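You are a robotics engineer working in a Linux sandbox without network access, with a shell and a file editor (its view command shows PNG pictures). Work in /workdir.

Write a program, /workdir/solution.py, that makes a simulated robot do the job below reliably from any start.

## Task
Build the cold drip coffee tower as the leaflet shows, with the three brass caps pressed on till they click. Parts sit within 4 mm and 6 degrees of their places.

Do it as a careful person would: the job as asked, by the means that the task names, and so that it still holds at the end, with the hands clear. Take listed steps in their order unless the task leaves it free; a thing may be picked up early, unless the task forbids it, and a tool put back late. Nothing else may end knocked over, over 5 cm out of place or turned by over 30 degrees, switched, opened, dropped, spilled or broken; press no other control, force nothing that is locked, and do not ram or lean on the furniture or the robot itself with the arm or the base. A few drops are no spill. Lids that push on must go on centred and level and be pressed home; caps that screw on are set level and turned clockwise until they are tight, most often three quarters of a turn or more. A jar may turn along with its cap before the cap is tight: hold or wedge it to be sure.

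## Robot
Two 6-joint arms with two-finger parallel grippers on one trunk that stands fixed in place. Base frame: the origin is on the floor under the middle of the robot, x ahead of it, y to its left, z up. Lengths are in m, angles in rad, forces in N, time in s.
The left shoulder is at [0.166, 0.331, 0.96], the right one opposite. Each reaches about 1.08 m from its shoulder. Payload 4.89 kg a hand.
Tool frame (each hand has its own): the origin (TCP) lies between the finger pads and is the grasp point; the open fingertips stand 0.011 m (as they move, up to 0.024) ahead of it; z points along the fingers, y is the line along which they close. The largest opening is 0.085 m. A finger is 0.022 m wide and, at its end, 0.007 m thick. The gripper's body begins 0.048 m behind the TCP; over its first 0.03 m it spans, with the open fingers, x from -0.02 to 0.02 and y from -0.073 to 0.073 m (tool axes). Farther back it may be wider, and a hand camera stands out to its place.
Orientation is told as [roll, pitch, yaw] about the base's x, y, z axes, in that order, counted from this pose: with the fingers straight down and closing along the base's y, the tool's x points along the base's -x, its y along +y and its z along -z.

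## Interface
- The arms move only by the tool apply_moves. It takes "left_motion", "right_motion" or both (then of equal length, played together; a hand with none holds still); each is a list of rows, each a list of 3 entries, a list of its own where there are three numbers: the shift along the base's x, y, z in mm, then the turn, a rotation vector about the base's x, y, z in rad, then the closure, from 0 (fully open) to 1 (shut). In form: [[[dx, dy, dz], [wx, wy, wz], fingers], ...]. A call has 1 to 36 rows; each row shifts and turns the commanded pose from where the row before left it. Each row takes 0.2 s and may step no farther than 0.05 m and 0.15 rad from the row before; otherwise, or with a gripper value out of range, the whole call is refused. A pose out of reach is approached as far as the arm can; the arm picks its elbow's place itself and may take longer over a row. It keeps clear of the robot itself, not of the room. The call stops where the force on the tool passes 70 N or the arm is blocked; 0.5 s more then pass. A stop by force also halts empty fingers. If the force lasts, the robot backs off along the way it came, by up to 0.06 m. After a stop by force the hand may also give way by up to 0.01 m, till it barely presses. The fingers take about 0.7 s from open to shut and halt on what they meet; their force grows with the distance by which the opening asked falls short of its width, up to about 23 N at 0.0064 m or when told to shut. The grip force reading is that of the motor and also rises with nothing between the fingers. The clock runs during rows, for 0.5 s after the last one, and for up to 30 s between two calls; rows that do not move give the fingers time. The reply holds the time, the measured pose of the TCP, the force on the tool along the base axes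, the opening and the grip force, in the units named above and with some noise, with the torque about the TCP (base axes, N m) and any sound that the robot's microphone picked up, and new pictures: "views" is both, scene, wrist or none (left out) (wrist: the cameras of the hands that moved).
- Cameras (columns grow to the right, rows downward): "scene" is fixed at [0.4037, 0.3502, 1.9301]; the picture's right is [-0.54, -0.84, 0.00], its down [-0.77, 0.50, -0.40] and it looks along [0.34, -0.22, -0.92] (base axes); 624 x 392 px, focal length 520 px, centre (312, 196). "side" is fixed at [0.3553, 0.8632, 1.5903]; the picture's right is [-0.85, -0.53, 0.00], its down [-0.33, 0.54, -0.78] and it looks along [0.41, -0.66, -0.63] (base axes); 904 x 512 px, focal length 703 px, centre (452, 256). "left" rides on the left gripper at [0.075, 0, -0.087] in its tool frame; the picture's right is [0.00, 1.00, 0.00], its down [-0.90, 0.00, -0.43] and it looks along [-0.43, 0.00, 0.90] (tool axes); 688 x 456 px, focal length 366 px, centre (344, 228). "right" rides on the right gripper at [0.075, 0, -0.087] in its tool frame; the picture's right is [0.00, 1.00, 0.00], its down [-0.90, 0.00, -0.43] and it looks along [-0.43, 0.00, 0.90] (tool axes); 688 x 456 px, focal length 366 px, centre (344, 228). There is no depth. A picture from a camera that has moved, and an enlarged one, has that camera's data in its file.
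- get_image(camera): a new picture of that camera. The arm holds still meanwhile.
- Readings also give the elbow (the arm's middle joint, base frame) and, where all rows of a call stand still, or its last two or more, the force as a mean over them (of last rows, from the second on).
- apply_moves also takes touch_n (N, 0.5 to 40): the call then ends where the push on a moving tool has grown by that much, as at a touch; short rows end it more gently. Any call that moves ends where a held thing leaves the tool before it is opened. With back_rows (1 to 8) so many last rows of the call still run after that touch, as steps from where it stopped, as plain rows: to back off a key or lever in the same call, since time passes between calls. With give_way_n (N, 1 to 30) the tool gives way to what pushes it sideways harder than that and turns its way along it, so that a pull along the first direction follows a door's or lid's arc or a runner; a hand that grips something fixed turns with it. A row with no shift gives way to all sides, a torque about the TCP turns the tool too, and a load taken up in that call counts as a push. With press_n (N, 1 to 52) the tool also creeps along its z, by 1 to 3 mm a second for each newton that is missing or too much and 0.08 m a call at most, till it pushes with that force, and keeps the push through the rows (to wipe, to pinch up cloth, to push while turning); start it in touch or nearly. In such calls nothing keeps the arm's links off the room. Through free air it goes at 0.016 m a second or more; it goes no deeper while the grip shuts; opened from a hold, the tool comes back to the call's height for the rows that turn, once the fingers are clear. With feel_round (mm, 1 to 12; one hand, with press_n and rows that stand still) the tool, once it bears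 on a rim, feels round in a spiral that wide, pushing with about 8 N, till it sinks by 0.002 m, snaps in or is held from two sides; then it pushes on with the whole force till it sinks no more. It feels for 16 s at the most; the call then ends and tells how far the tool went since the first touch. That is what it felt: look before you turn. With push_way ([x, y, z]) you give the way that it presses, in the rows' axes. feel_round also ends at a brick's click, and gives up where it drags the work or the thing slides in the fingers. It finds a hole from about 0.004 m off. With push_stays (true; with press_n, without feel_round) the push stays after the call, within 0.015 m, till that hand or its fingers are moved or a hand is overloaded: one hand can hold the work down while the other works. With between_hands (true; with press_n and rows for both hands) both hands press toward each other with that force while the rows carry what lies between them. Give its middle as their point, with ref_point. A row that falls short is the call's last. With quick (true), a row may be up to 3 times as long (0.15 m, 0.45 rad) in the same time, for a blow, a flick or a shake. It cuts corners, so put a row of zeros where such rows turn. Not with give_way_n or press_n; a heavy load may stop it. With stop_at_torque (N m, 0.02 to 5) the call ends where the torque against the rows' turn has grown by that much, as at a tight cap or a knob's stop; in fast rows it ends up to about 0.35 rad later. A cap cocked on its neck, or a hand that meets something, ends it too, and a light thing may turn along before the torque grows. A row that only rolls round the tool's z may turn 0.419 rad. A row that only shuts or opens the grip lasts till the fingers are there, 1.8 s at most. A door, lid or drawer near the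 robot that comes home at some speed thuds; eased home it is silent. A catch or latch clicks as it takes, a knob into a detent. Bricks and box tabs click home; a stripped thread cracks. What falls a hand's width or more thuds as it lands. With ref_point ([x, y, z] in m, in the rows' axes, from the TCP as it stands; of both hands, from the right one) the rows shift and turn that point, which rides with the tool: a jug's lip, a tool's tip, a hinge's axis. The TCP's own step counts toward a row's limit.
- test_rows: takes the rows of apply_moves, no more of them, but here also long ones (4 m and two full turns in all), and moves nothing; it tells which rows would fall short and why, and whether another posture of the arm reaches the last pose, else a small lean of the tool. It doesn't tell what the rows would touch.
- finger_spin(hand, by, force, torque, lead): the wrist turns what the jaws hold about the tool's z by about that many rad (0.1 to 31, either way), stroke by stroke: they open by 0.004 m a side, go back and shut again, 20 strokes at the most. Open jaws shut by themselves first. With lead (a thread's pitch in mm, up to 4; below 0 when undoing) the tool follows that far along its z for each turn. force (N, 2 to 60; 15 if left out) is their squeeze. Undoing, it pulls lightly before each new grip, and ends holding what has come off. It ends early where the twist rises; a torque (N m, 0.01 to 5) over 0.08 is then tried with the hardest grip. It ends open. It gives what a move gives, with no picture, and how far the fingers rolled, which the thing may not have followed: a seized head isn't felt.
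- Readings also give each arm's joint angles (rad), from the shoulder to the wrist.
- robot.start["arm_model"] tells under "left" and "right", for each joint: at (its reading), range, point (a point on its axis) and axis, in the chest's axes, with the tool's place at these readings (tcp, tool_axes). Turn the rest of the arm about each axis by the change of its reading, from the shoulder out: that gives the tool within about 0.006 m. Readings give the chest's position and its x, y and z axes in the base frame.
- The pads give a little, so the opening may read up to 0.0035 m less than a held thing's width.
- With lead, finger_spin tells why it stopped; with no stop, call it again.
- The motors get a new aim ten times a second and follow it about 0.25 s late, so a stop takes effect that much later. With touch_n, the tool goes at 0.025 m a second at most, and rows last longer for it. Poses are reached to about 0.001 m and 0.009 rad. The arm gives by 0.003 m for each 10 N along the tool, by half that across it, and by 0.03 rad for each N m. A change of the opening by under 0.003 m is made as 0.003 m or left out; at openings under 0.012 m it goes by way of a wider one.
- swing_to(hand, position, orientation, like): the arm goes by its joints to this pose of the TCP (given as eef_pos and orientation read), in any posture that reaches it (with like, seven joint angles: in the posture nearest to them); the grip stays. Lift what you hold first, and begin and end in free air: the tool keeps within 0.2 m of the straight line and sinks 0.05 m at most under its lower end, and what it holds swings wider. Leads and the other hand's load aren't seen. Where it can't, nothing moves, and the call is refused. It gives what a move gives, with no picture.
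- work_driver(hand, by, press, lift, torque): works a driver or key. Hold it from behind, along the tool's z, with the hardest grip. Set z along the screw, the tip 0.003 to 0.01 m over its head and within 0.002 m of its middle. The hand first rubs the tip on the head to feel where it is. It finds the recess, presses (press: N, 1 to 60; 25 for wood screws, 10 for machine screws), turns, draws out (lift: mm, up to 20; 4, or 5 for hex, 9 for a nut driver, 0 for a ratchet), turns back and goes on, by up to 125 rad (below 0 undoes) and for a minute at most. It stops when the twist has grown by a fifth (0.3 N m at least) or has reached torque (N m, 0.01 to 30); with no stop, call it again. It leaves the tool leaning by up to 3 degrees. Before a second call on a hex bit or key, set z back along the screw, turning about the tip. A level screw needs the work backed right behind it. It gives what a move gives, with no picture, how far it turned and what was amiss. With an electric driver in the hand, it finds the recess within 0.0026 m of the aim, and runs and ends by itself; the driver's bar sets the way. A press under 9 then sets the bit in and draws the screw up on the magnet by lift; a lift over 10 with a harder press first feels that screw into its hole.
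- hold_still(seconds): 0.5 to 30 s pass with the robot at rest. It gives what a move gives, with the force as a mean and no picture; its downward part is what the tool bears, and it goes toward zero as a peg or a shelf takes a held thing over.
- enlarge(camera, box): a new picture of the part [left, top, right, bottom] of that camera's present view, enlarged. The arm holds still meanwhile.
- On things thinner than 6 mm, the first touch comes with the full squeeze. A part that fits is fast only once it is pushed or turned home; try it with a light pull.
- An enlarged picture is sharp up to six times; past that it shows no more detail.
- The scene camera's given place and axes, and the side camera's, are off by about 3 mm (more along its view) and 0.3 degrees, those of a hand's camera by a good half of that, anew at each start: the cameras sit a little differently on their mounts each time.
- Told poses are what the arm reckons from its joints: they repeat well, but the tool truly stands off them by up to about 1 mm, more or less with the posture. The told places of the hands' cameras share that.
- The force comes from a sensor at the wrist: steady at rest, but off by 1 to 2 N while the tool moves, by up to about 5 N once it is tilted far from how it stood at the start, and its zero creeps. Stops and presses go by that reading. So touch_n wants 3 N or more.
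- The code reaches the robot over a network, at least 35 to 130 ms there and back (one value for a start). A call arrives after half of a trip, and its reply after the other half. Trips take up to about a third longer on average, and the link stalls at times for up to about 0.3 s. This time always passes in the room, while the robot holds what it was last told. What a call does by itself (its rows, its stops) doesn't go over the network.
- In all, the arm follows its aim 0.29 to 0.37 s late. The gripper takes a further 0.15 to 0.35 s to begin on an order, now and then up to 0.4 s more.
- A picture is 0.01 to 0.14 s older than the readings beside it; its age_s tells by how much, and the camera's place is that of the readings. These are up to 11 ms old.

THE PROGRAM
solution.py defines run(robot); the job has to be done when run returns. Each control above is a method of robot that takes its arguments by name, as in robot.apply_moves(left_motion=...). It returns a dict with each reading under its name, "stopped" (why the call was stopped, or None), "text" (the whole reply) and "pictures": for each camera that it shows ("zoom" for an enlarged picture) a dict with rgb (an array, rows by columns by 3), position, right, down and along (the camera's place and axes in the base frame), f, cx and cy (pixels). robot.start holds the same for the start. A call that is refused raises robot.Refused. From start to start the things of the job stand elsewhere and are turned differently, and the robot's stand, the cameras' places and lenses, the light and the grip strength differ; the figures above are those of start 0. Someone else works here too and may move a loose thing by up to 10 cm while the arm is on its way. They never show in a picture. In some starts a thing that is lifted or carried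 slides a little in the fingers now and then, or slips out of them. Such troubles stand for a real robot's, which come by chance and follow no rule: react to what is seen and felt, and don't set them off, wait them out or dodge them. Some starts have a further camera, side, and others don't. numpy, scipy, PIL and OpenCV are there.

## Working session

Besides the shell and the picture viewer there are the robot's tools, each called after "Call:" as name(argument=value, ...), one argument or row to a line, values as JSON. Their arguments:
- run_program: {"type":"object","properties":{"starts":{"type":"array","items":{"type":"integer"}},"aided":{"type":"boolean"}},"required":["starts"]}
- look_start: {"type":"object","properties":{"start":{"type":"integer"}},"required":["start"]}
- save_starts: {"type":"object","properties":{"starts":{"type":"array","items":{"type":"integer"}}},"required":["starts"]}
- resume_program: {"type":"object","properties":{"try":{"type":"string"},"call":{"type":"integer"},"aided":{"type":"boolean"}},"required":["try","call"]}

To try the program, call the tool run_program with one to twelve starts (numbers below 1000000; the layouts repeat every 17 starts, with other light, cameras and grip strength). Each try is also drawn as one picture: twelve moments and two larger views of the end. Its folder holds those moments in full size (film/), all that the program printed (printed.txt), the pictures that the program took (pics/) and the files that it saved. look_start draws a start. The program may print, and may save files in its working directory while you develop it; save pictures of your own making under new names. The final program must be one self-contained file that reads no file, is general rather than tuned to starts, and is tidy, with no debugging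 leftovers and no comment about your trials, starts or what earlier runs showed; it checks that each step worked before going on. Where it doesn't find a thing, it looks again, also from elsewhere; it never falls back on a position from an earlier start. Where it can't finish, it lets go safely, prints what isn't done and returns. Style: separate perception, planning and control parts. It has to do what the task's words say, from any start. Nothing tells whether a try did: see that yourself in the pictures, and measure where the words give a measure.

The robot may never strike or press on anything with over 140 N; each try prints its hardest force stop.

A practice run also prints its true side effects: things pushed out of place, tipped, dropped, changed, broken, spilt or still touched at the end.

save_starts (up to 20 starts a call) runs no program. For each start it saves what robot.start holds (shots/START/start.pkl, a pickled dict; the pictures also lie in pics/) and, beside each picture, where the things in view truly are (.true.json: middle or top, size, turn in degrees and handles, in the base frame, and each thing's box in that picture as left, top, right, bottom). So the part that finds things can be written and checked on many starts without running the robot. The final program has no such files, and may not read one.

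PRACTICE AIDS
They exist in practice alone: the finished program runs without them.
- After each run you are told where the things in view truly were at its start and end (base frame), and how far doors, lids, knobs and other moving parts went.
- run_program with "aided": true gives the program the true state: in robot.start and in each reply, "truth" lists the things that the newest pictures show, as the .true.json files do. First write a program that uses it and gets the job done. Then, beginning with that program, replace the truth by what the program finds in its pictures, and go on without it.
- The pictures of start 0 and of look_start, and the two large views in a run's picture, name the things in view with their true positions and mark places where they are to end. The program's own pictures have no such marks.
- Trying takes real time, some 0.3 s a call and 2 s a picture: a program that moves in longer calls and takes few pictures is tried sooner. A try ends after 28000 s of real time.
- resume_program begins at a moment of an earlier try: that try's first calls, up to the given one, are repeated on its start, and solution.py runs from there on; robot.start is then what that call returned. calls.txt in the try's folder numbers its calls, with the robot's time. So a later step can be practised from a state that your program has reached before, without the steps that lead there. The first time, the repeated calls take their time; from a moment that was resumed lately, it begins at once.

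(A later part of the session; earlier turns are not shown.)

View /tmp/m1.png

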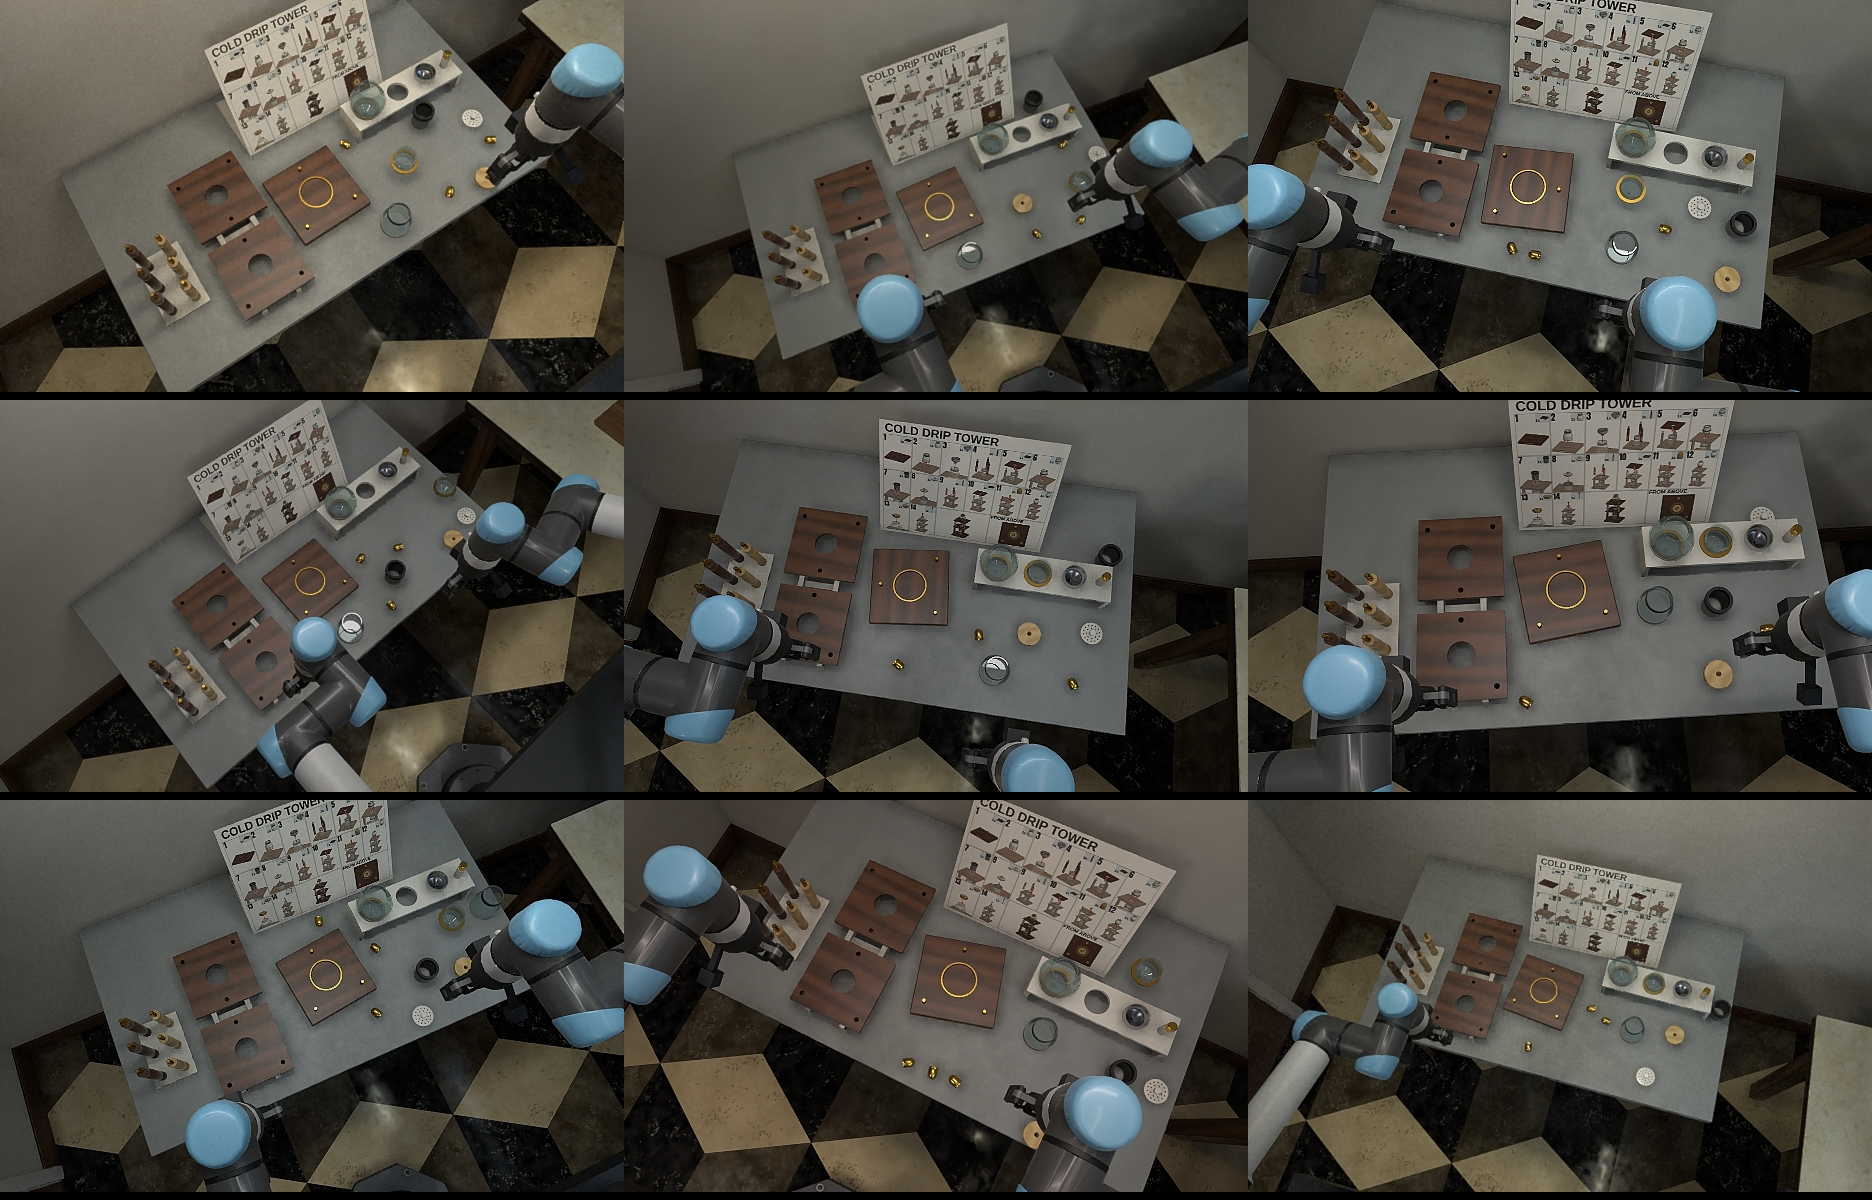

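View /tmp/m2.png

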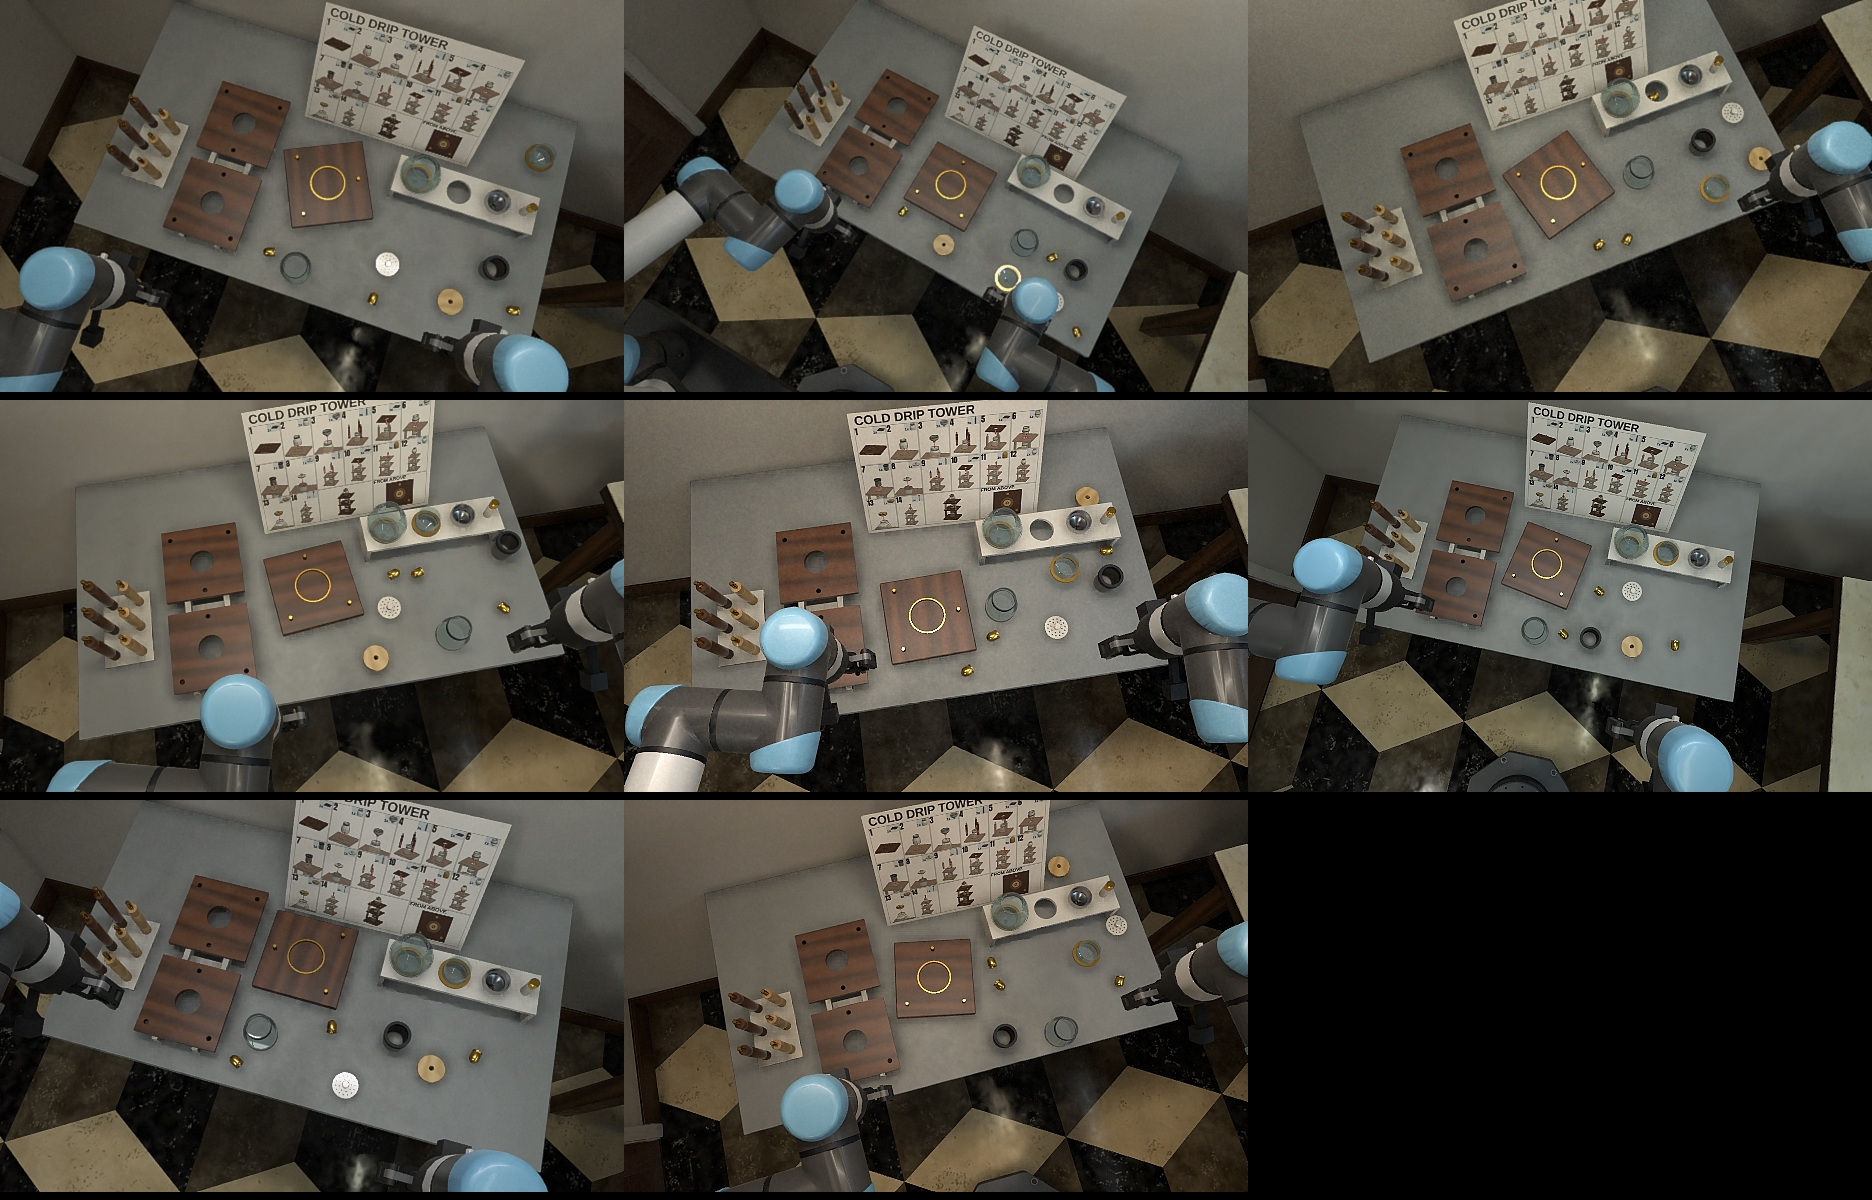

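```bash
cd /workdir; python3 -c "
import json,pickle,glob
for s in range(17):
    d=pickle.load(open(f'shots/{s}/start.pkl','rb'))
    th={}
    for f in glob.glob(f'shots/{s}/pics/*.true.json'):
        for t in json.load(open(f))['things']:
            th[(t['name'],tuple(t['centre']))]=t
    o=[]
    for (n,c),t in sorted(th.items()):
        if 'post' in n: continue
        if 'plate' in n and c[0]>0.8: continue
        o.append(f\"{n.split()[-1][:5]}({c[0]:.2f},{c[1]:.2f}\"+(f\",{t['yaw']:.0f}\" if 'base' in n or 'plate' in n else '')+(' T' if t['tilt'] else '')+')')
    print(s,list(d['pictures'])[3:],' '.join(o))
"
cat > solution.py <<'EOF'
import numpy as np
from scipy.spatial.transform import Rotation as Rot
def run(robot):
    r = robot.enlarge(camera="scene", box=[200,0,380,160])
    r = robot.enlarge(camera="side", box=[265,40,480,280])
    def move(hand, pos, rpy, cur):
        p0=np.array(cur[hand+'_eef_pos']); R0=Rot.from_euler('xyz',cur[hand+'_orientation'])
        d=(np.array(pos)-p0); w=(Rot.from_euler('xyz',rpy)*R0.inv()).as_rotvec()
        n=int(max(np.linalg.norm(d)/0.04,np.linalg.norm(w)/0.12))+1
        rows=[[list(d/n*1000),list(w/n),0]]*n
        r=robot.apply_moves(**{hand+'_motion':rows},views='wrist')
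        print(r['text'])
        return r
    cur=robot.start
    cur=move('right',[0.88,-0.03,1.05],[0,0,0],cur)
    cur=move('right',[0.9,-0.03,1.0],[0,-0.3,0],cur)
    for b in ([172,0,516,228],[172,114,516,342]):
        robot.enlarge(camera="right", box=b)
    cur=move('right',[0.8,-0.03,1.05],[0,0,1.5],cur)
    cur=move('right',[0.8,-0.03,1.05],[0,0,3.0],cur)
    cur=move('right',[0.85,-0.03,1.0],[0,0.9,3.1416],cur)
EOF
```

```text
0 ['side'] caraf(0.67,-0.06) chamb(0.78,-0.16) funne(0.95,-0.35) sprea(0.80,-0.41) sieve(0.87,-0.29) stopp(0.64,-0.33) base(0.84,0.06,-89) plate(0.75,0.27,-90) globe(0.95,-0.17)
1 ['side'] caraf(0.68,0.12) chamb(0.75,-0.27) funne(0.95,-0.25) sprea(0.82,-0.38) sieve(1.05,-0.26) stopp(0.76,-0.09) base(0.84,0.14,-86) plate(0.75,0.37,-90) globe(0.95,-0.07)
2 ['side'] caraf(0.72,-0.24) chamb(0.85,-0.23) funne(0.95,-0.40) sprea(0.85,-0.40) sieve(0.82,-0.49) stopp(0.69,-0.48) base(0.81,0.01,-175) plate(0.75,0.22,-90) globe(0.95,-0.21)
3 ['side'] caraf(0.68,0.09) chamb(0.81,-0.41) funne(0.95,-0.30) sprea(0.71,-0.41) sieve(0.71,-0.11) stopp(0.68,-0.32) base(0.85,0.08,-90) plate(0.75,0.32,-90) globe(0.95,-0.12)
4 ['side'] caraf(0.71,-0.19) chamb(0.95,-0.27) funne(0.95,-0.35) sprea(0.84,-0.42) sieve(1.03,-0.44) stopp(0.81,-0.27) base(0.89,0.04,7) plate(0.75,0.27,-90) globe(0.95,-0.17)
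5 ['side'] caraf(0.83,-0.13) chamb(0.95,-0.27) funne(0.95,-0.35) sprea(1.02,-0.40) sieve(0.83,-0.26) stopp(0.68,-0.25) base(0.88,0.05,-82) plate(0.75,0.27,-90) globe(0.95,-0.17)
6 ['side'] caraf(0.86,-0.52) chamb(0.85,-0.40) funne(0.95,-0.40) sprea(0.65,-0.23) sieve(0.75,-0.28) stopp(0.72,-0.39) base(0.85,-0.04,-83) plate(0.75,0.22,-90) globe(0.95,-0.21)
7 ['side'] caraf(0.84,-0.29) chamb(1.07,-0.44) funne(0.95,-0.45) sprea(0.84,-0.57) sieve(0.83,-0.47) stopp(0.63,-0.37) base(0.87,-0.07,-75) plate(0.75,0.17,-90) globe(0.95,-0.27)
8 ['side'] caraf(0.81,-0.24) chamb(0.95,-0.27) funne(0.95,-0.35) sprea(0.68,-0.31) sieve(0.93,-0.48) stopp(0.83,-0.36) base(0.86,0.06,-97) plate(0.75,0.27,-90) globe(0.95,-0.17)
9 ['side'] caraf(0.67,0.04) chamb(1.10,-0.43) funne(0.95,-0.35) sprea(0.75,-0.16) sieve(0.81,-0.39) stopp(0.71,-0.32) base(0.89,0.03,-155) plate(0.75,0.27,-90) globe(0.95,-0.17)
10 ['side'] caraf(0.79,-0.24) chamb(0.68,-0.24) funne(0.95,-0.35) sprea(0.69,-0.38) sieve(0.78,-0.39) stopp(0.67,-0.05) base(0.83,0.02,-90) plate(0.75,0.27,-90) globe(0.95,-0.17)
11 ['side'] caraf(0.79,-0.15) chamb(0.68,-0.30) funne(0.95,-0.35) sprea(0.85,-0.44) sieve(0.80,-0.32) stopp(0.71,-0.44) base(0.83,0.04,-165) plate(0.75,0.27,-90) globe(0.95,-0.17)
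12 ['side'] caraf(0.69,-0.27) chamb(0.95,-0.27) funne(0.95,-0.35) sprea(0.78,-0.15) sieve(0.87,-0.45) stopp(0.67,-0.09) base(0.86,0.02,-85) plate(0.75,0.27,-90) globe(0.95,-0.17)
13 ['side'] caraf(0.79,-0.19) chamb(0.85,-0.35) funne(0.95,-0.40) sprea(0.73,-0.31) sieve(0.82,-0.45) stopp(1.04,-0.46) base(0.80,-0.02,-178) plate(0.75,0.22,-90) globe(0.95,-0.21)
14 ['side'] caraf(0.68,0.04) chamb(0.95,-0.27) funne(0.95,-0.35) sprea(0.84,-0.20) sieve(0.69,-0.11) stopp(0.69,-0.23) base(0.87,0.04,-100) plate(0.75,0.27,-90) globe(0.95,-0.17)
15 ['side'] caraf(0.73,0.10) chamb(0.95,-0.27) funne(0.95,-0.35) sprea(0.67,-0.10) sieve(0.79,-0.18) stopp(0.75,-0.27) base(0.92,0.06,-1) plate(0.75,0.27,-90) globe(0.95,-0.17)
16 ['side'] caraf(0.65,-0.17) chamb(0.82,-0.28) funne(0.95,-0.30) sprea(0.88,-0.40) sieve(0.67,-0.03) stopp(1.07,-0.30) base(0.86,0.10,-101) plate(0.75,0.32,-90) globe(0.95,-0.12)
```

Call:
run_program(
  starts=[0],
)

```text
start 0: the program ran to its end; ended at 13 s after 9 calls; force stops 0; side effects: none; picture: runs/002_start0/film.png
truly, at the start (base frame, m): tower base middle [0.841, 0.058, 0.757], turned -89.0 degrees; long post middle [0.775, 0.49, 0.831], turned -90.0 degrees; short post middle [0.775, 0.43, 0.816], turned -90.0 degrees; long post middle [0.835, 0.49, 0.831], turned -90.0 degrees; short post middle [0.835, 0.43, 0.816], turned -90.0 degrees; long post middle [0.895, 0.49, 0.831], turned -90.0 degrees; short post middle [0.895, 0.43, 0.816], turned -90.0 degrees; tower plate middle [0.75, 0.27, 0.771], turned -90.0 degrees; tower plate middle [0.96, 0.27, 0.771], turned 90.0 degrees; carafe middle [0.671, -0.061, 0.781], turned 166.0 degrees; drip funnel middle [0.95, -0.35, 0.808], turned -90.0 degrees; coffee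 chamber middle [0.783, -0.164, 0.78], turned -28.0 degrees; filter sieve middle [0.869, -0.29, 0.771], turned -26.0 degrees; drip spreader middle [0.8, -0.412, 0.752], turned 67.0 degrees; water globe middle [0.95, -0.165, 0.833], turned -90.0 degrees; globe stopper middle [0.643, -0.325, 0.749], turned -101.0 degrees
truly, at the end (base frame, m): tower base middle [0.841, 0.058, 0.757], turned -89.0 degrees; long post middle [0.775, 0.49, 0.831], turned -90.0 degrees; short post middle [0.775, 0.43, 0.816], turned -90.0 degrees; long post middle [0.835, 0.49, 0.831], turned -90.0 degrees; short post middle [0.835, 0.43, 0.816], turned -90.0 degrees; long post middle [0.895, 0.49, 0.831], turned -90.0 degrees; short post middle [0.895, 0.43, 0.816], turned -90.0 degrees; tower plate middle [0.75, 0.27, 0.771], turned -90.0 degrees; tower plate middle [0.96, 0.27, 0.771], turned 90.0 degrees; carafe middle [0.671, -0.061, 0.781], turned 166.0 degrees; drip funnel middle [0.95, -0.35, 0.808], turned -90.0 degrees; coffee chamber middle [0.783, -0.164, 0.78], turned -28.0 degrees; filter sieve middle [0.869, -0.29, 0.771], turned -26.0 degrees; drip spreader middle [0.8, -0.412, 0.752], turned 67.0 degrees; water globe middle [0.95, -0.165, 0.833], turned -90.0 degrees; globe stopper middle [0.643, -0.325, 0.749], turned -101.0 degrees
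joints allow a turn about the tool's z of: [2.618, -3.316]
chest position: [0.0002, 0.0001, 0.9601]
chest axes: [[1.0, 0.0, -0.0001], [0.0, 1.0, -0.0001], [0.0001, 0.0001, 1.0]]
t: 7.7
left_eef_pos: [0.4029, 0.6199, 1.0573]
left_orientation: [0.0, 0.0, -0.002]
left_force: [0.3, 0.0, -0.1]
left_torque: [0.03, 0.06, 0.0]
left_grip_width: 0.0852
left_grasp_force: 0.1
left_joint angles: [-0.873, -0.267, 0.0, 2.019, 1.752, 1.571, -0.873]
left_elbow: [-0.0071, 0.3299, 1.3699]
right_eef_pos: [0.8, -0.0298, 1.0508]
right_orientation: [0.0, -0.002, 1.498]
right_force: [1.0, 0.0, -0.7]
right_torque: [0.01, 0.14, 0.01]
right_grip_width: 0.0852
right_grasp_force: 0.1
right_joint angles: [0.325, 0.937, 0.0, 0.428, 1.363, 1.569, -1.173]
right_elbow: [0.3819, -0.3039, 1.2121]
right joints allow a turn about the tool's z of: [4.189, -1.745]
chest position: [-0.0, -0.0, 0.9601]
chest axes: [[1.0, 0.0, 0.0001], [0.0, 1.0, 0.0], [-0.0001, 0.0, 1.0]]
t: 10.9
left_eef_pos: [0.4031, 0.6198, 1.0573]
left_orientation: [0.0, 0.0, -0.002]
left_force: [0.4, -0.2, -0.3]
left_torque: [0.06, 0.06, -0.01]
left_grip_width: 0.0852
left_grasp_force: 0.0
left_joint angles: [-0.873, -0.267, 0.0, 2.019, 1.752, 1.571, -0.873]
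left_elbow: [-0.0071, 0.3299, 1.3699]
right_eef_pos: [0.8001, -0.0293, 1.0495]
right_orientation: [0.0, -0.002, 2.999]
right_force: [0.1, -0.1, -0.4]
right_torque: [0.01, 0.01, 0.02]
right_grip_width: 0.0852
right_grasp_force: 0.1
right_joint angles: [0.325, 0.939, 0.0, 0.426, 1.361, 1.571, -2.674]
right_elbow: [0.383, -0.3039, 1.2109]
right joints allow a turn about the tool's z of: [5.585, -0.349]
chest position: [0.0001, -0.0, 0.9601]
chest axes: [[1.0, 0.0, 0.0], [0.0, 1.0, 0.0], [0.0, 0.0, 1.0]]
t: 13.3
left_eef_pos: [0.4031, 0.6198, 1.0573]
left_orientation: [0.0, 0.0, -0.002]
left_force: [-0.3, -0.6, 0.3]
left_torque: [0.1, -0.05, 0.02]
left_grip_width: 0.0852
left_grasp_force: 0.0
left_joint angles: [-0.873, -0.267, 0.0, 2.019, 1.752, 1.571, -0.873]
left_elbow: [-0.0071, 0.3299, 1.3699]
right_eef_pos: [0.8497, -0.0307, 0.9998]
right_orientation: [0.005, 0.901, -3.14]
right_force: [-0.7, -5.4, -2.1]
right_torque: [0.47, -0.28, 0.59]
right_grip_width: 0.0852
right_grasp_force: 0.0
right_joint angles: [0.387, 0.77, 0.0, 1.309, 2.941, 1.876, -2.894]
right_elbow: [0.331, -0.302, 1.2651]
right joints allow a turn about the tool's z of: [5.934, -0.175]
chest position: [0.0002, -0.0001, 0.9601]
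chest axes: [[1.0, 0.0, -0.0001], [0.0, 1.0, 0.0001], [0.0001, -0.0001, 1.0]]
```

```bash
cd /workdir; ls -R runs/002_start0 | head -60; cat runs/002_start0/calls.txt; grep -A8 -E "^t:" runs/002_start0/printed.txt | head -0; grep -E "right_(eef|ori|joint)|stop|short" runs/002_start0/printed.txt
```

```text
runs/002_start0:
calls.txt
film
film.png
pics
printed.txt
solution.py

runs/002_start0/film:
00_0s.png
01_0s.png
02_8s.png
03_8s.png
04_8s.png
05_8s.png
06_13s.png
07_13s.png
08_13s.png
09_13s.png
10_13s.png
11_13s.png

runs/002_start0/pics:
000_left.json
000_left.png
000_right.json
000_right.png
000_scene.json
000_scene.png
000_side.json
000_side.png
001_zoom.json
001_zoom.png
002_zoom.json
002_zoom.png
003_right.json
003_right.png
004_right.json
004_right.png
005_zoom.json
005_zoom.png
006_zoom.json
006_zoom.png
007_right.json
007_right.png
009_right.json
009_right.png
010_right.json
010_right.png
1 0.1 s enlarge
2 0.2 s enlarge
3 2.7 s apply_moves
4 4.1 s apply_moves
5 4.2 s enlarge
6 4.3 s enlarge
7 7.7 s apply_moves
8 10.9 s apply_moves
9 13.3 s apply_moves
right_eef_pos: [0.8339, -0.053, 1.0542]
right_orientation: [0.005, -0.005, 0.0]
right_joint angles: [0.284, 1.117, 0.0, 0.063, 1.187, 1.567, 0.284]
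right hand out of reach, approached as far as the arm can: row 8 (row 8: joint 3 at its end (1 is at the shoulder); short by 0.012 m and 0.0 rad)
right_eef_pos: [0.8997, -0.0299, 0.9998]
right_orientation: [-0.003, -0.299, 0.002]
right_joint angles: [0.314, 1.03, 0.0, 0.478, 1.791, 1.665, 0.3]
right_eef_pos: [0.8, -0.0298, 1.0508]
right_orientation: [0.0, -0.002, 1.498]
right_joint angles: [0.325, 0.937, 0.0, 0.428, 1.363, 1.569, -1.173]
right_eef_pos: [0.8001, -0.0293, 1.0495]
right_orientation: [0.0, -0.002, 2.999]
right_joint angles: [0.325, 0.939, 0.0, 0.426, 1.361, 1.571, -2.674]
right_eef_pos: [0.8497, -0.0307, 0.9998]
right_orientation: [0.005, 0.901, -3.14]
right_joint angles: [0.387, 0.77, 0.0, 1.309, 2.941, 1.876, -2.894]
```

View /workdir/runs/002_start0/film.png

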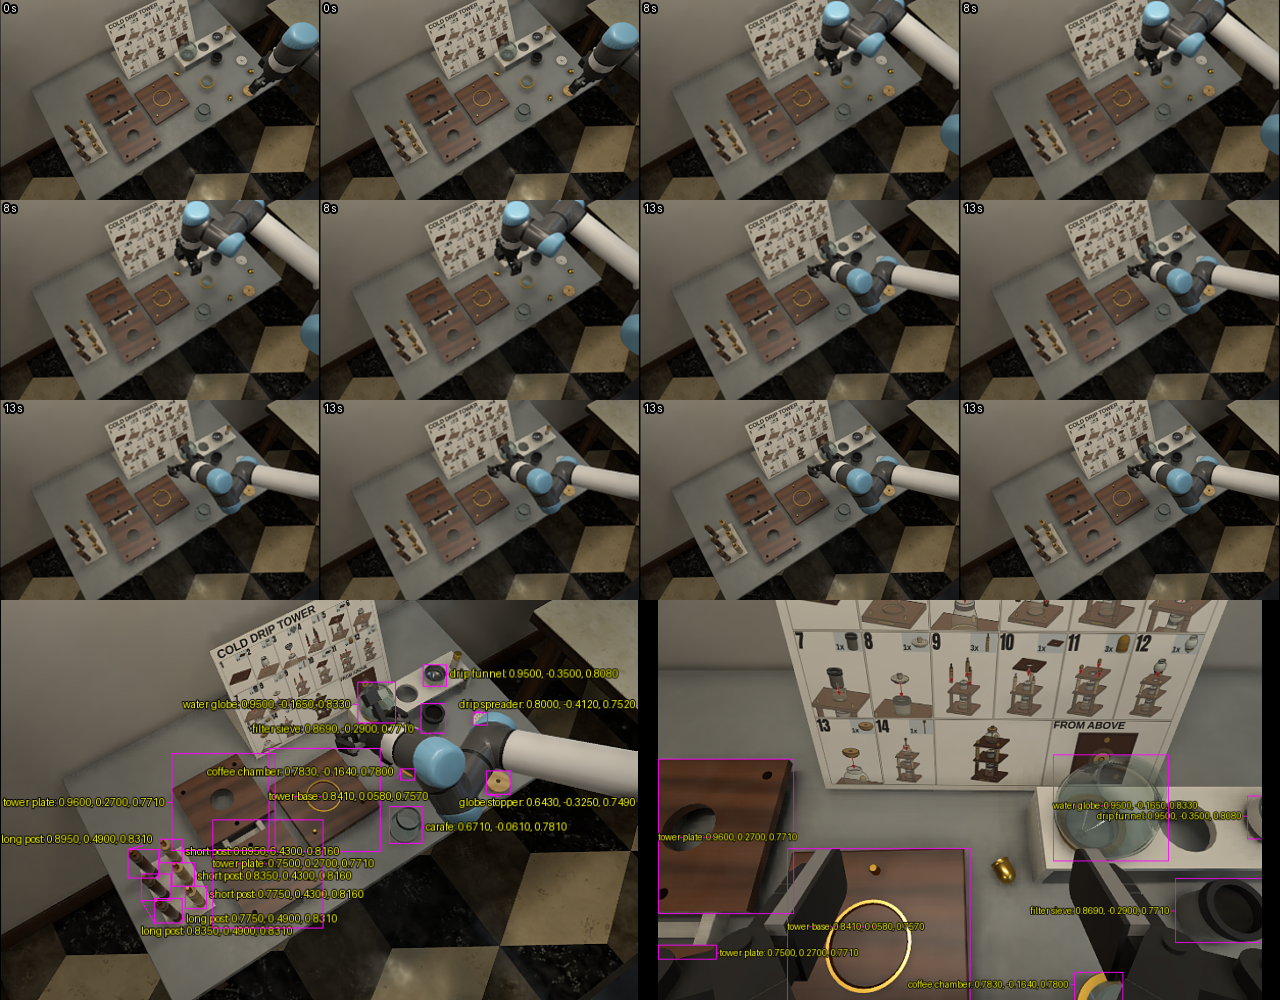

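```bash
cd /workdir; cat > solution.py <<'EOF'
import numpy as np
from scipy.spatial.transform import Rotation as Rot
def run(robot):
    def move(hand, pos, rpy, cur):
        p0=np.array(cur[hand+'_eef_pos']); R0=Rot.from_euler('xyz',cur[hand+'_orientation'])
        d=(np.array(pos)-p0); w=(Rot.from_euler('xyz',rpy)*R0.inv()).as_rotvec()
        n=int(max(np.linalg.norm(d)/0.04,np.linalg.norm(w)/0.12))+1
        rows=[[list(d/n*1000),list(w/n),0]]*n
        r=robot.apply_moves(**{hand+'_motion':rows},views='wrist')
        return r
    cur=robot.start
    cur=move('right',[0.8,-0.03,1.05],[0,0,1.5],cur)
    cur=move('right',[0.8,-0.03,1.05],[0,0,3.0],cur)
    cur=move('right',[0.87,-0.03,0.99],[0,1.3,3.1416],cur)
    for i in range(3):
        for j in range(3):
            robot.enlarge(camera="right", box=[90+j*165,20+i*105,90+j*165+180,20+i*105+120])
EOF
```

```text
(no output)
```

Call:
run_program(
  starts=[0],
)

```text
start 0: the program ran to its end; ended at 10 s after 12 calls; force stops 0; side effects: none; picture: runs/003_start0/film.png
truly, at the start (base frame, m): tower base middle [0.841, 0.058, 0.757], turned -89.0 degrees; long post middle [0.775, 0.49, 0.831], turned -90.0 degrees; short post middle [0.775, 0.43, 0.816], turned -90.0 degrees; long post middle [0.835, 0.49, 0.831], turned -90.0 degrees; short post middle [0.835, 0.43, 0.816], turned -90.0 degrees; long post middle [0.895, 0.49, 0.831], turned -90.0 degrees; short post middle [0.895, 0.43, 0.816], turned -90.0 degrees; tower plate middle [0.75, 0.27, 0.771], turned -90.0 degrees; tower plate middle [0.96, 0.27, 0.771], turned 90.0 degrees; carafe middle [0.671, -0.061, 0.781], turned 166.0 degrees; drip funnel middle [0.95, -0.35, 0.808], turned -90.0 degrees; coffee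 chamber middle [0.783, -0.164, 0.78], turned -28.0 degrees; filter sieve middle [0.869, -0.29, 0.771], turned -26.0 degrees; drip spreader middle [0.8, -0.412, 0.752], turned 67.0 degrees; water globe middle [0.95, -0.165, 0.833], turned -90.0 degrees; globe stopper middle [0.643, -0.325, 0.749], turned -101.0 degrees
truly, at the end (base frame, m): tower base middle [0.841, 0.058, 0.757], turned -89.0 degrees; long post middle [0.775, 0.49, 0.831], turned -90.0 degrees; short post middle [0.775, 0.43, 0.816], turned -90.0 degrees; long post middle [0.835, 0.49, 0.831], turned -90.0 degrees; short post middle [0.835, 0.43, 0.816], turned -90.0 degrees; long post middle [0.895, 0.49, 0.831], turned -90.0 degrees; short post middle [0.895, 0.43, 0.816], turned -90.0 degrees; tower plate middle [0.75, 0.27, 0.771], turned -90.0 degrees; tower plate middle [0.96, 0.27, 0.771], turned 90.0 degrees; carafe middle [0.671, -0.061, 0.781], turned 166.0 degrees; drip funnel middle [0.95, -0.35, 0.808], turned -90.0 degrees; coffee chamber middle [0.783, -0.164, 0.78], turned -28.0 degrees; filter sieve middle [0.869, -0.29, 0.771], turned -26.0 degrees; drip spreader middle [0.8, -0.412, 0.752], turned 67.0 degrees; water globe middle [0.95, -0.165, 0.833], turned -90.0 degrees; globe stopper middle [0.643, -0.325, 0.749], turned -101.0 degrees
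```

```bash
cd /workdir; ls runs/003_start0/pics; python3 -c "
from PIL import Image
import glob
for f in sorted(glob.glob('runs/003_start0/pics/*zoom.png')): print(f, Image.open(f).size)
"; cat runs/003_start0/pics/004_zoom.json
```

```text
000_left.json
000_left.png
000_right.json
000_right.png
000_scene.json
000_scene.png
000_side.json
000_side.png
001_right.json
001_right.png
002_right.json
002_right.png
004_right.json
004_right.png
005_zoom.json
005_zoom.png
006_zoom.json
006_zoom.png
007_zoom.json
007_zoom.png
008_zoom.json
008_zoom.png
009_zoom.json
009_zoom.png
010_zoom.json
010_zoom.png
011_zoom.json
011_zoom.png
012_zoom.json
012_zoom.png
013_zoom.json
013_zoom.png
runs/003_start0/pics/005_zoom.png (688, 456)
runs/003_start0/pics/006_zoom.png (688, 456)
runs/003_start0/pics/007_zoom.png (688, 456)
runs/003_start0/pics/008_zoom.png (688, 456)
runs/003_start0/pics/009_zoom.png (688, 456)
runs/003_start0/pics/010_zoom.png (688, 456)
runs/003_start0/pics/011_zoom.png (688, 456)
runs/003_start0/pics/012_zoom.png (688, 456)
runs/003_start0/pics/013_zoom.png (688, 456)cat: runs/003_start0/pics/004_zoom.json: No such file or directory
```

View /workdir/runs/003_start0/pics/003_right.png

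```text
The path /workdir/runs/003_start0/pics/003_right.png does not exist. Please provide a valid path.
```

```bash
cd /workdir; python3 -c "
from PIL import Image
ims=[Image.open(f'runs/003_start0/pics/{k:03d}_zoom.png') for k in range(5,14)]
W=Image.new('RGB',(688*3,456*3))
for k in range(9): W.paste(ims[k],((k//3)*688,(k%3)*456) if False else ((k%3)*688,(k//3)*456))
W.save('/tmp/m1.png')
"; cat runs/003_start0/pics/005_zoom.json
```

```text
{"position": [0.8046, -0.029, 1.0859], "right": [0.0011, -1.0, -0.0009], "down": [-0.6551, -0.0001, -0.7555], "along": [0.7556, 0.0014, -0.6551], "f": 1388.9, "cx": 967.2, "cy": 790.4, "age_s": 0.027}
```

View /tmp/m1.png

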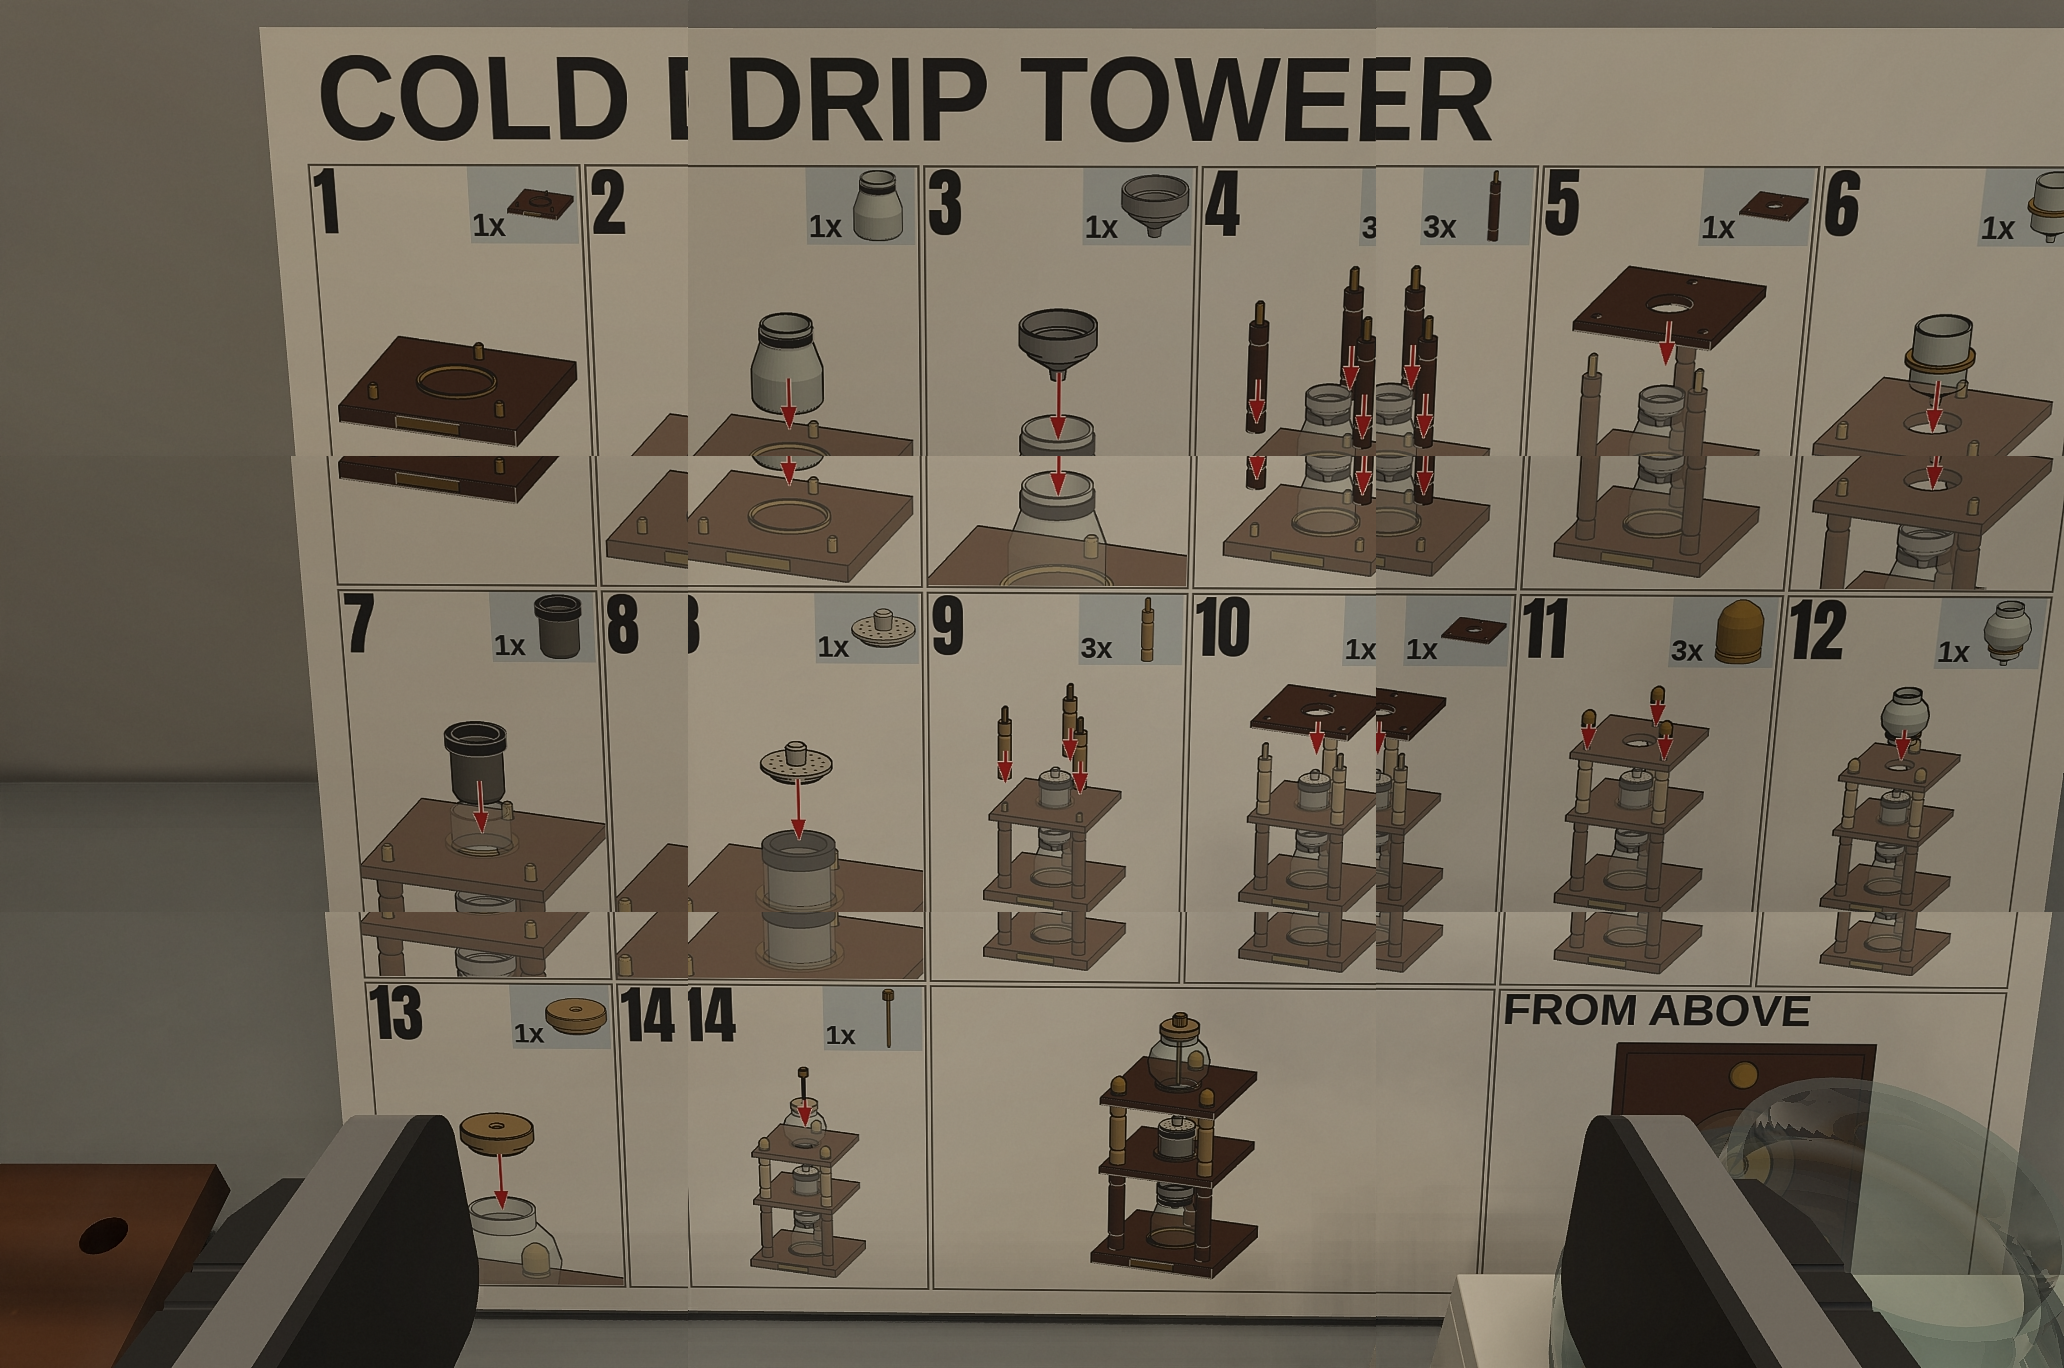

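```bash
mkdir -p /workdir/dev /workdir/src; cd /workdir
cat > dev/lib0.py <<'EOF'
import numpy as np
from scipy.spatial.transform import Rotation as Rot
R0=np.diag([-1.,1,-1])
M=np.diag([1.,-1,1])
LO=np.array([-2.967,-1.658,0.035,-1.152,-2.967,-3.054]); HI=np.array([2.967,1.955,2.862,4.765,2.967,3.054])
def ik(hand,p,R):
    p=np.array(p,float)
    if hand=='left': p=M@p; R=M@R@M
    z=R[:,2]; w=p-0.242*z-np.array([0.06,-0.42,0.96])
    q1=np.arctan2(w[1],w[0])-np.arcsin(0.134/np.hypot(w[0],w[1]))
    u=np.array([np.cos(q1),np.sin(q1),0]); n=np.array([-u[1],u[0],0])
    q6=np.arccos(z@n); a=np.arctan2(z@u,z[2])%(2*np.pi)-np.pi/2
    d=np.sin(a)*u+np.cos(a)*np.array([0,0,1.])
    r=w@u-0.1*np.sin(a); h=w[2]-0.1*np.cos(a)
    c=(r*r+h*h-0.425**2-0.392**2)/(2*0.425*0.392)
    if abs(c)>1: return None
    q4=np.arccos(c); q2=np.arctan2(r,h)-np.arctan2(0.392*np.sin(q4),0.425+0.392*c)
    q5=q2+q4+np.pi/2-a
    x0=-d; y0=np.cross(z,x0); q7=np.arctan2(R[:,0]@y0,R[:,0]@x0)
    return np.array([q1,q2,q4,q5,q6,q7])
def pose(r,hand):
    return np.array(r[hand+'_eef_pos']),Rot.from_euler('xyz',r[hand+'_orientation']).as_matrix()@R0
def ori(az,tilt,flip=False):
    R=Rot.from_euler('z',az).as_matrix()@Rot.from_euler('y',-tilt).as_matrix()@R0
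    return R@np.diag([-1.,-1,1]) if flip else R
CAM=np.array([0.075,0,-0.087]); ALONG=np.array([-0.431,0,0.9023])
def view_pose(target,dist,az,tilt,flip=False,up=0.2):
    R=ori(az,tilt,flip)
    d=Rot.from_euler('y',up).apply(ALONG)
    return np.array(target)-R@(d*dist)-R@CAM,R
class Dev:
    def __init__(s,robot):
        s.robot=robot; s.r=robot.start; s.g={'left':0,'right':0}
    def move(s,hand,p,R,g=None,step=0.04,**kw):
        if g is not None: s.g[hand]=g
        p0,Ra=pose(s.r,hand); d=np.array(p)-p0; w=Rot.from_matrix(R@Ra.T).as_rotvec()
        n=int(max(np.linalg.norm(d)/step,np.linalg.norm(w)/0.12))+1
        rows=[[list(d/n*1000),list(w/n),s.g[hand]]]*n+[[[0,0,0],[0,0,0],s.g[hand]]]
        while rows:
            s.r=s.robot.apply_moves(**{hand+'_motion':rows[:36]},**kw); rows=rows[36:]
            if s.r['stopped']: print('STOP',s.r['stopped']); break
        pp,_=pose(s.r,hand)
        if np.linalg.norm(pp-p)>0.003: print('short',hand,p,pp)
        return s.r
    def zoom(s,hand,pt,size):
        p,R=pose(s.r,hand); c=p+R@CAM; v=np.array(pt)-c
        al=R@ALONG; rt=R[:,1]; dn=np.cross(al,rt); z=v@al
        u=344+365.5*(v@rt)/z; w=228+365.5*(v@dn)/z; h=max(365.5*size/z/2,38); k=h*688/456
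        return s.robot.enlarge(camera=hand,box=[int(max(0,u-k)),int(max(0,w-h)),int(min(688,u+k)),int(min(456,w+h))])
EOF
cat > dev/mont.py <<'EOF'
import sys,glob
from PIL import Image, ImageDraw
def mont(files,out,cols=3,scale=1.0,gain=1.0):
    ims=[Image.open(f).convert('RGB') for f in files]
    w=int(max(i.size[0] for i in ims)*scale); h=int(max(i.size[1] for i in ims)*scale)
    W=Image.new('RGB',(w*min(cols,len(ims)),h*((len(ims)+cols-1)//cols)))
    for k,(i,f) in enumerate(zip(ims,files)):
        i=i.resize((int(i.size[0]*scale),int(i.size[1]*scale)),Image.LANCZOS)
        if gain!=1: i=i.point(lambda v:min(255,int(255*(v/255)**(1/gain))))
        ImageDraw.Draw(i).text((3,3),f.split('/')[-1],fill=(255,255,0))
        W.paste(i,((k%cols)*w,(k//cols)*h))
    W.save(out)
if __name__=='__main__':
    out,cols,scale=sys.argv[1],int(sys.argv[2]),float(sys.argv[3])
    mont(sys.argv[4:],out,cols,scale,1.3)
EOF
cat > dev/e1.py <<'EOF'
def run(robot):
    D=Dev(robot)
    def look(hand,t,dist,az,tilt,size,flip=False,extra=()):
        p,R=view_pose(t,dist,az,tilt,flip)
        q=ik(hand,p,R); print(hand,t,p.round(3),None if q is None else q.round(2))
        if q is None: return
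        D.move(hand,p,R)
        D.zoom(hand,t,size)
        for e,sz in extra: D.zoom(hand,e,sz)
    # posts
    look('left',[0.775,0.46,0.83],0.30,0,0.75,0.19,extra=[([0.775,0.49,0.90],0.05),([0.775,0.43,0.87],0.05),([0.775,0.46,0.755],0.06)])
    look('left',[0.70,0.27,0.77],0.25,0,0.4,0.16,extra=[([0.68,0.34,0.777],0.04),([0.75,0.27,0.777],0.08)])
    look('left',[0.80,0.10,0.77],0.27,-0.3,0.4,0.2,extra=[([0.775,0.128,0.765],0.04),([0.841,0.058,0.76],0.09)])
    D.move('left',[0.5,0.35,1.1],ori(0,0))
    look('right',[0.671,-0.061,0.78],0.27,0.3,0.6,0.11)
    look('right',[0.783,-0.164,0.78],0.27,0.0,0.55,0.11,extra=[([0.869,-0.29,0.771],0.09),([0.95,-0.165,0.82],0.17)])
    look('right',[0.8,-0.412,0.752],0.27,0.0,0.55,0.06,extra=[([0.95,-0.35,0.80],0.09),([0.95,-0.41,0.82],0.17)])
    look('right',[0.643,-0.325,0.749],0.22,0.0,0.55,0.06,extra=[([0.66,-0.225,0.75],0.04),([0.725,-0.40,0.75],0.04)])
EOF
cat dev/lib0.py dev/e1.py > solution.py
python3 - <<'EOF'
import sys; sys.path.insert(0,'/workdir/dev')
from lib0 import *
import pickle
d=pickle.load(open('/workdir/shots/0/start.pkl','rb'))
for h in('left','right'): print(ik(h,*pose(d,h)).round(3),d[h+'_joint angles'])
print(ik('right',*pose({'right_eef_pos':[0.8497, -0.0307, 0.9998],'right_orientation':[0.005, 0.901, -3.14]},'right')).round(3))
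EOF
```

```text
[-0.872 -0.266  2.019  1.752  1.571 -0.874] [-0.873, -0.267, 0.0, 2.019, 1.752, 1.571, -0.873]
[0.185 0.117 1.58  1.696 1.571 0.185] [0.185, 0.117, 0.0, 1.58, 1.696, 1.571, 0.185]
[ 0.388  0.77   1.311  2.942  1.876 -2.894]
```

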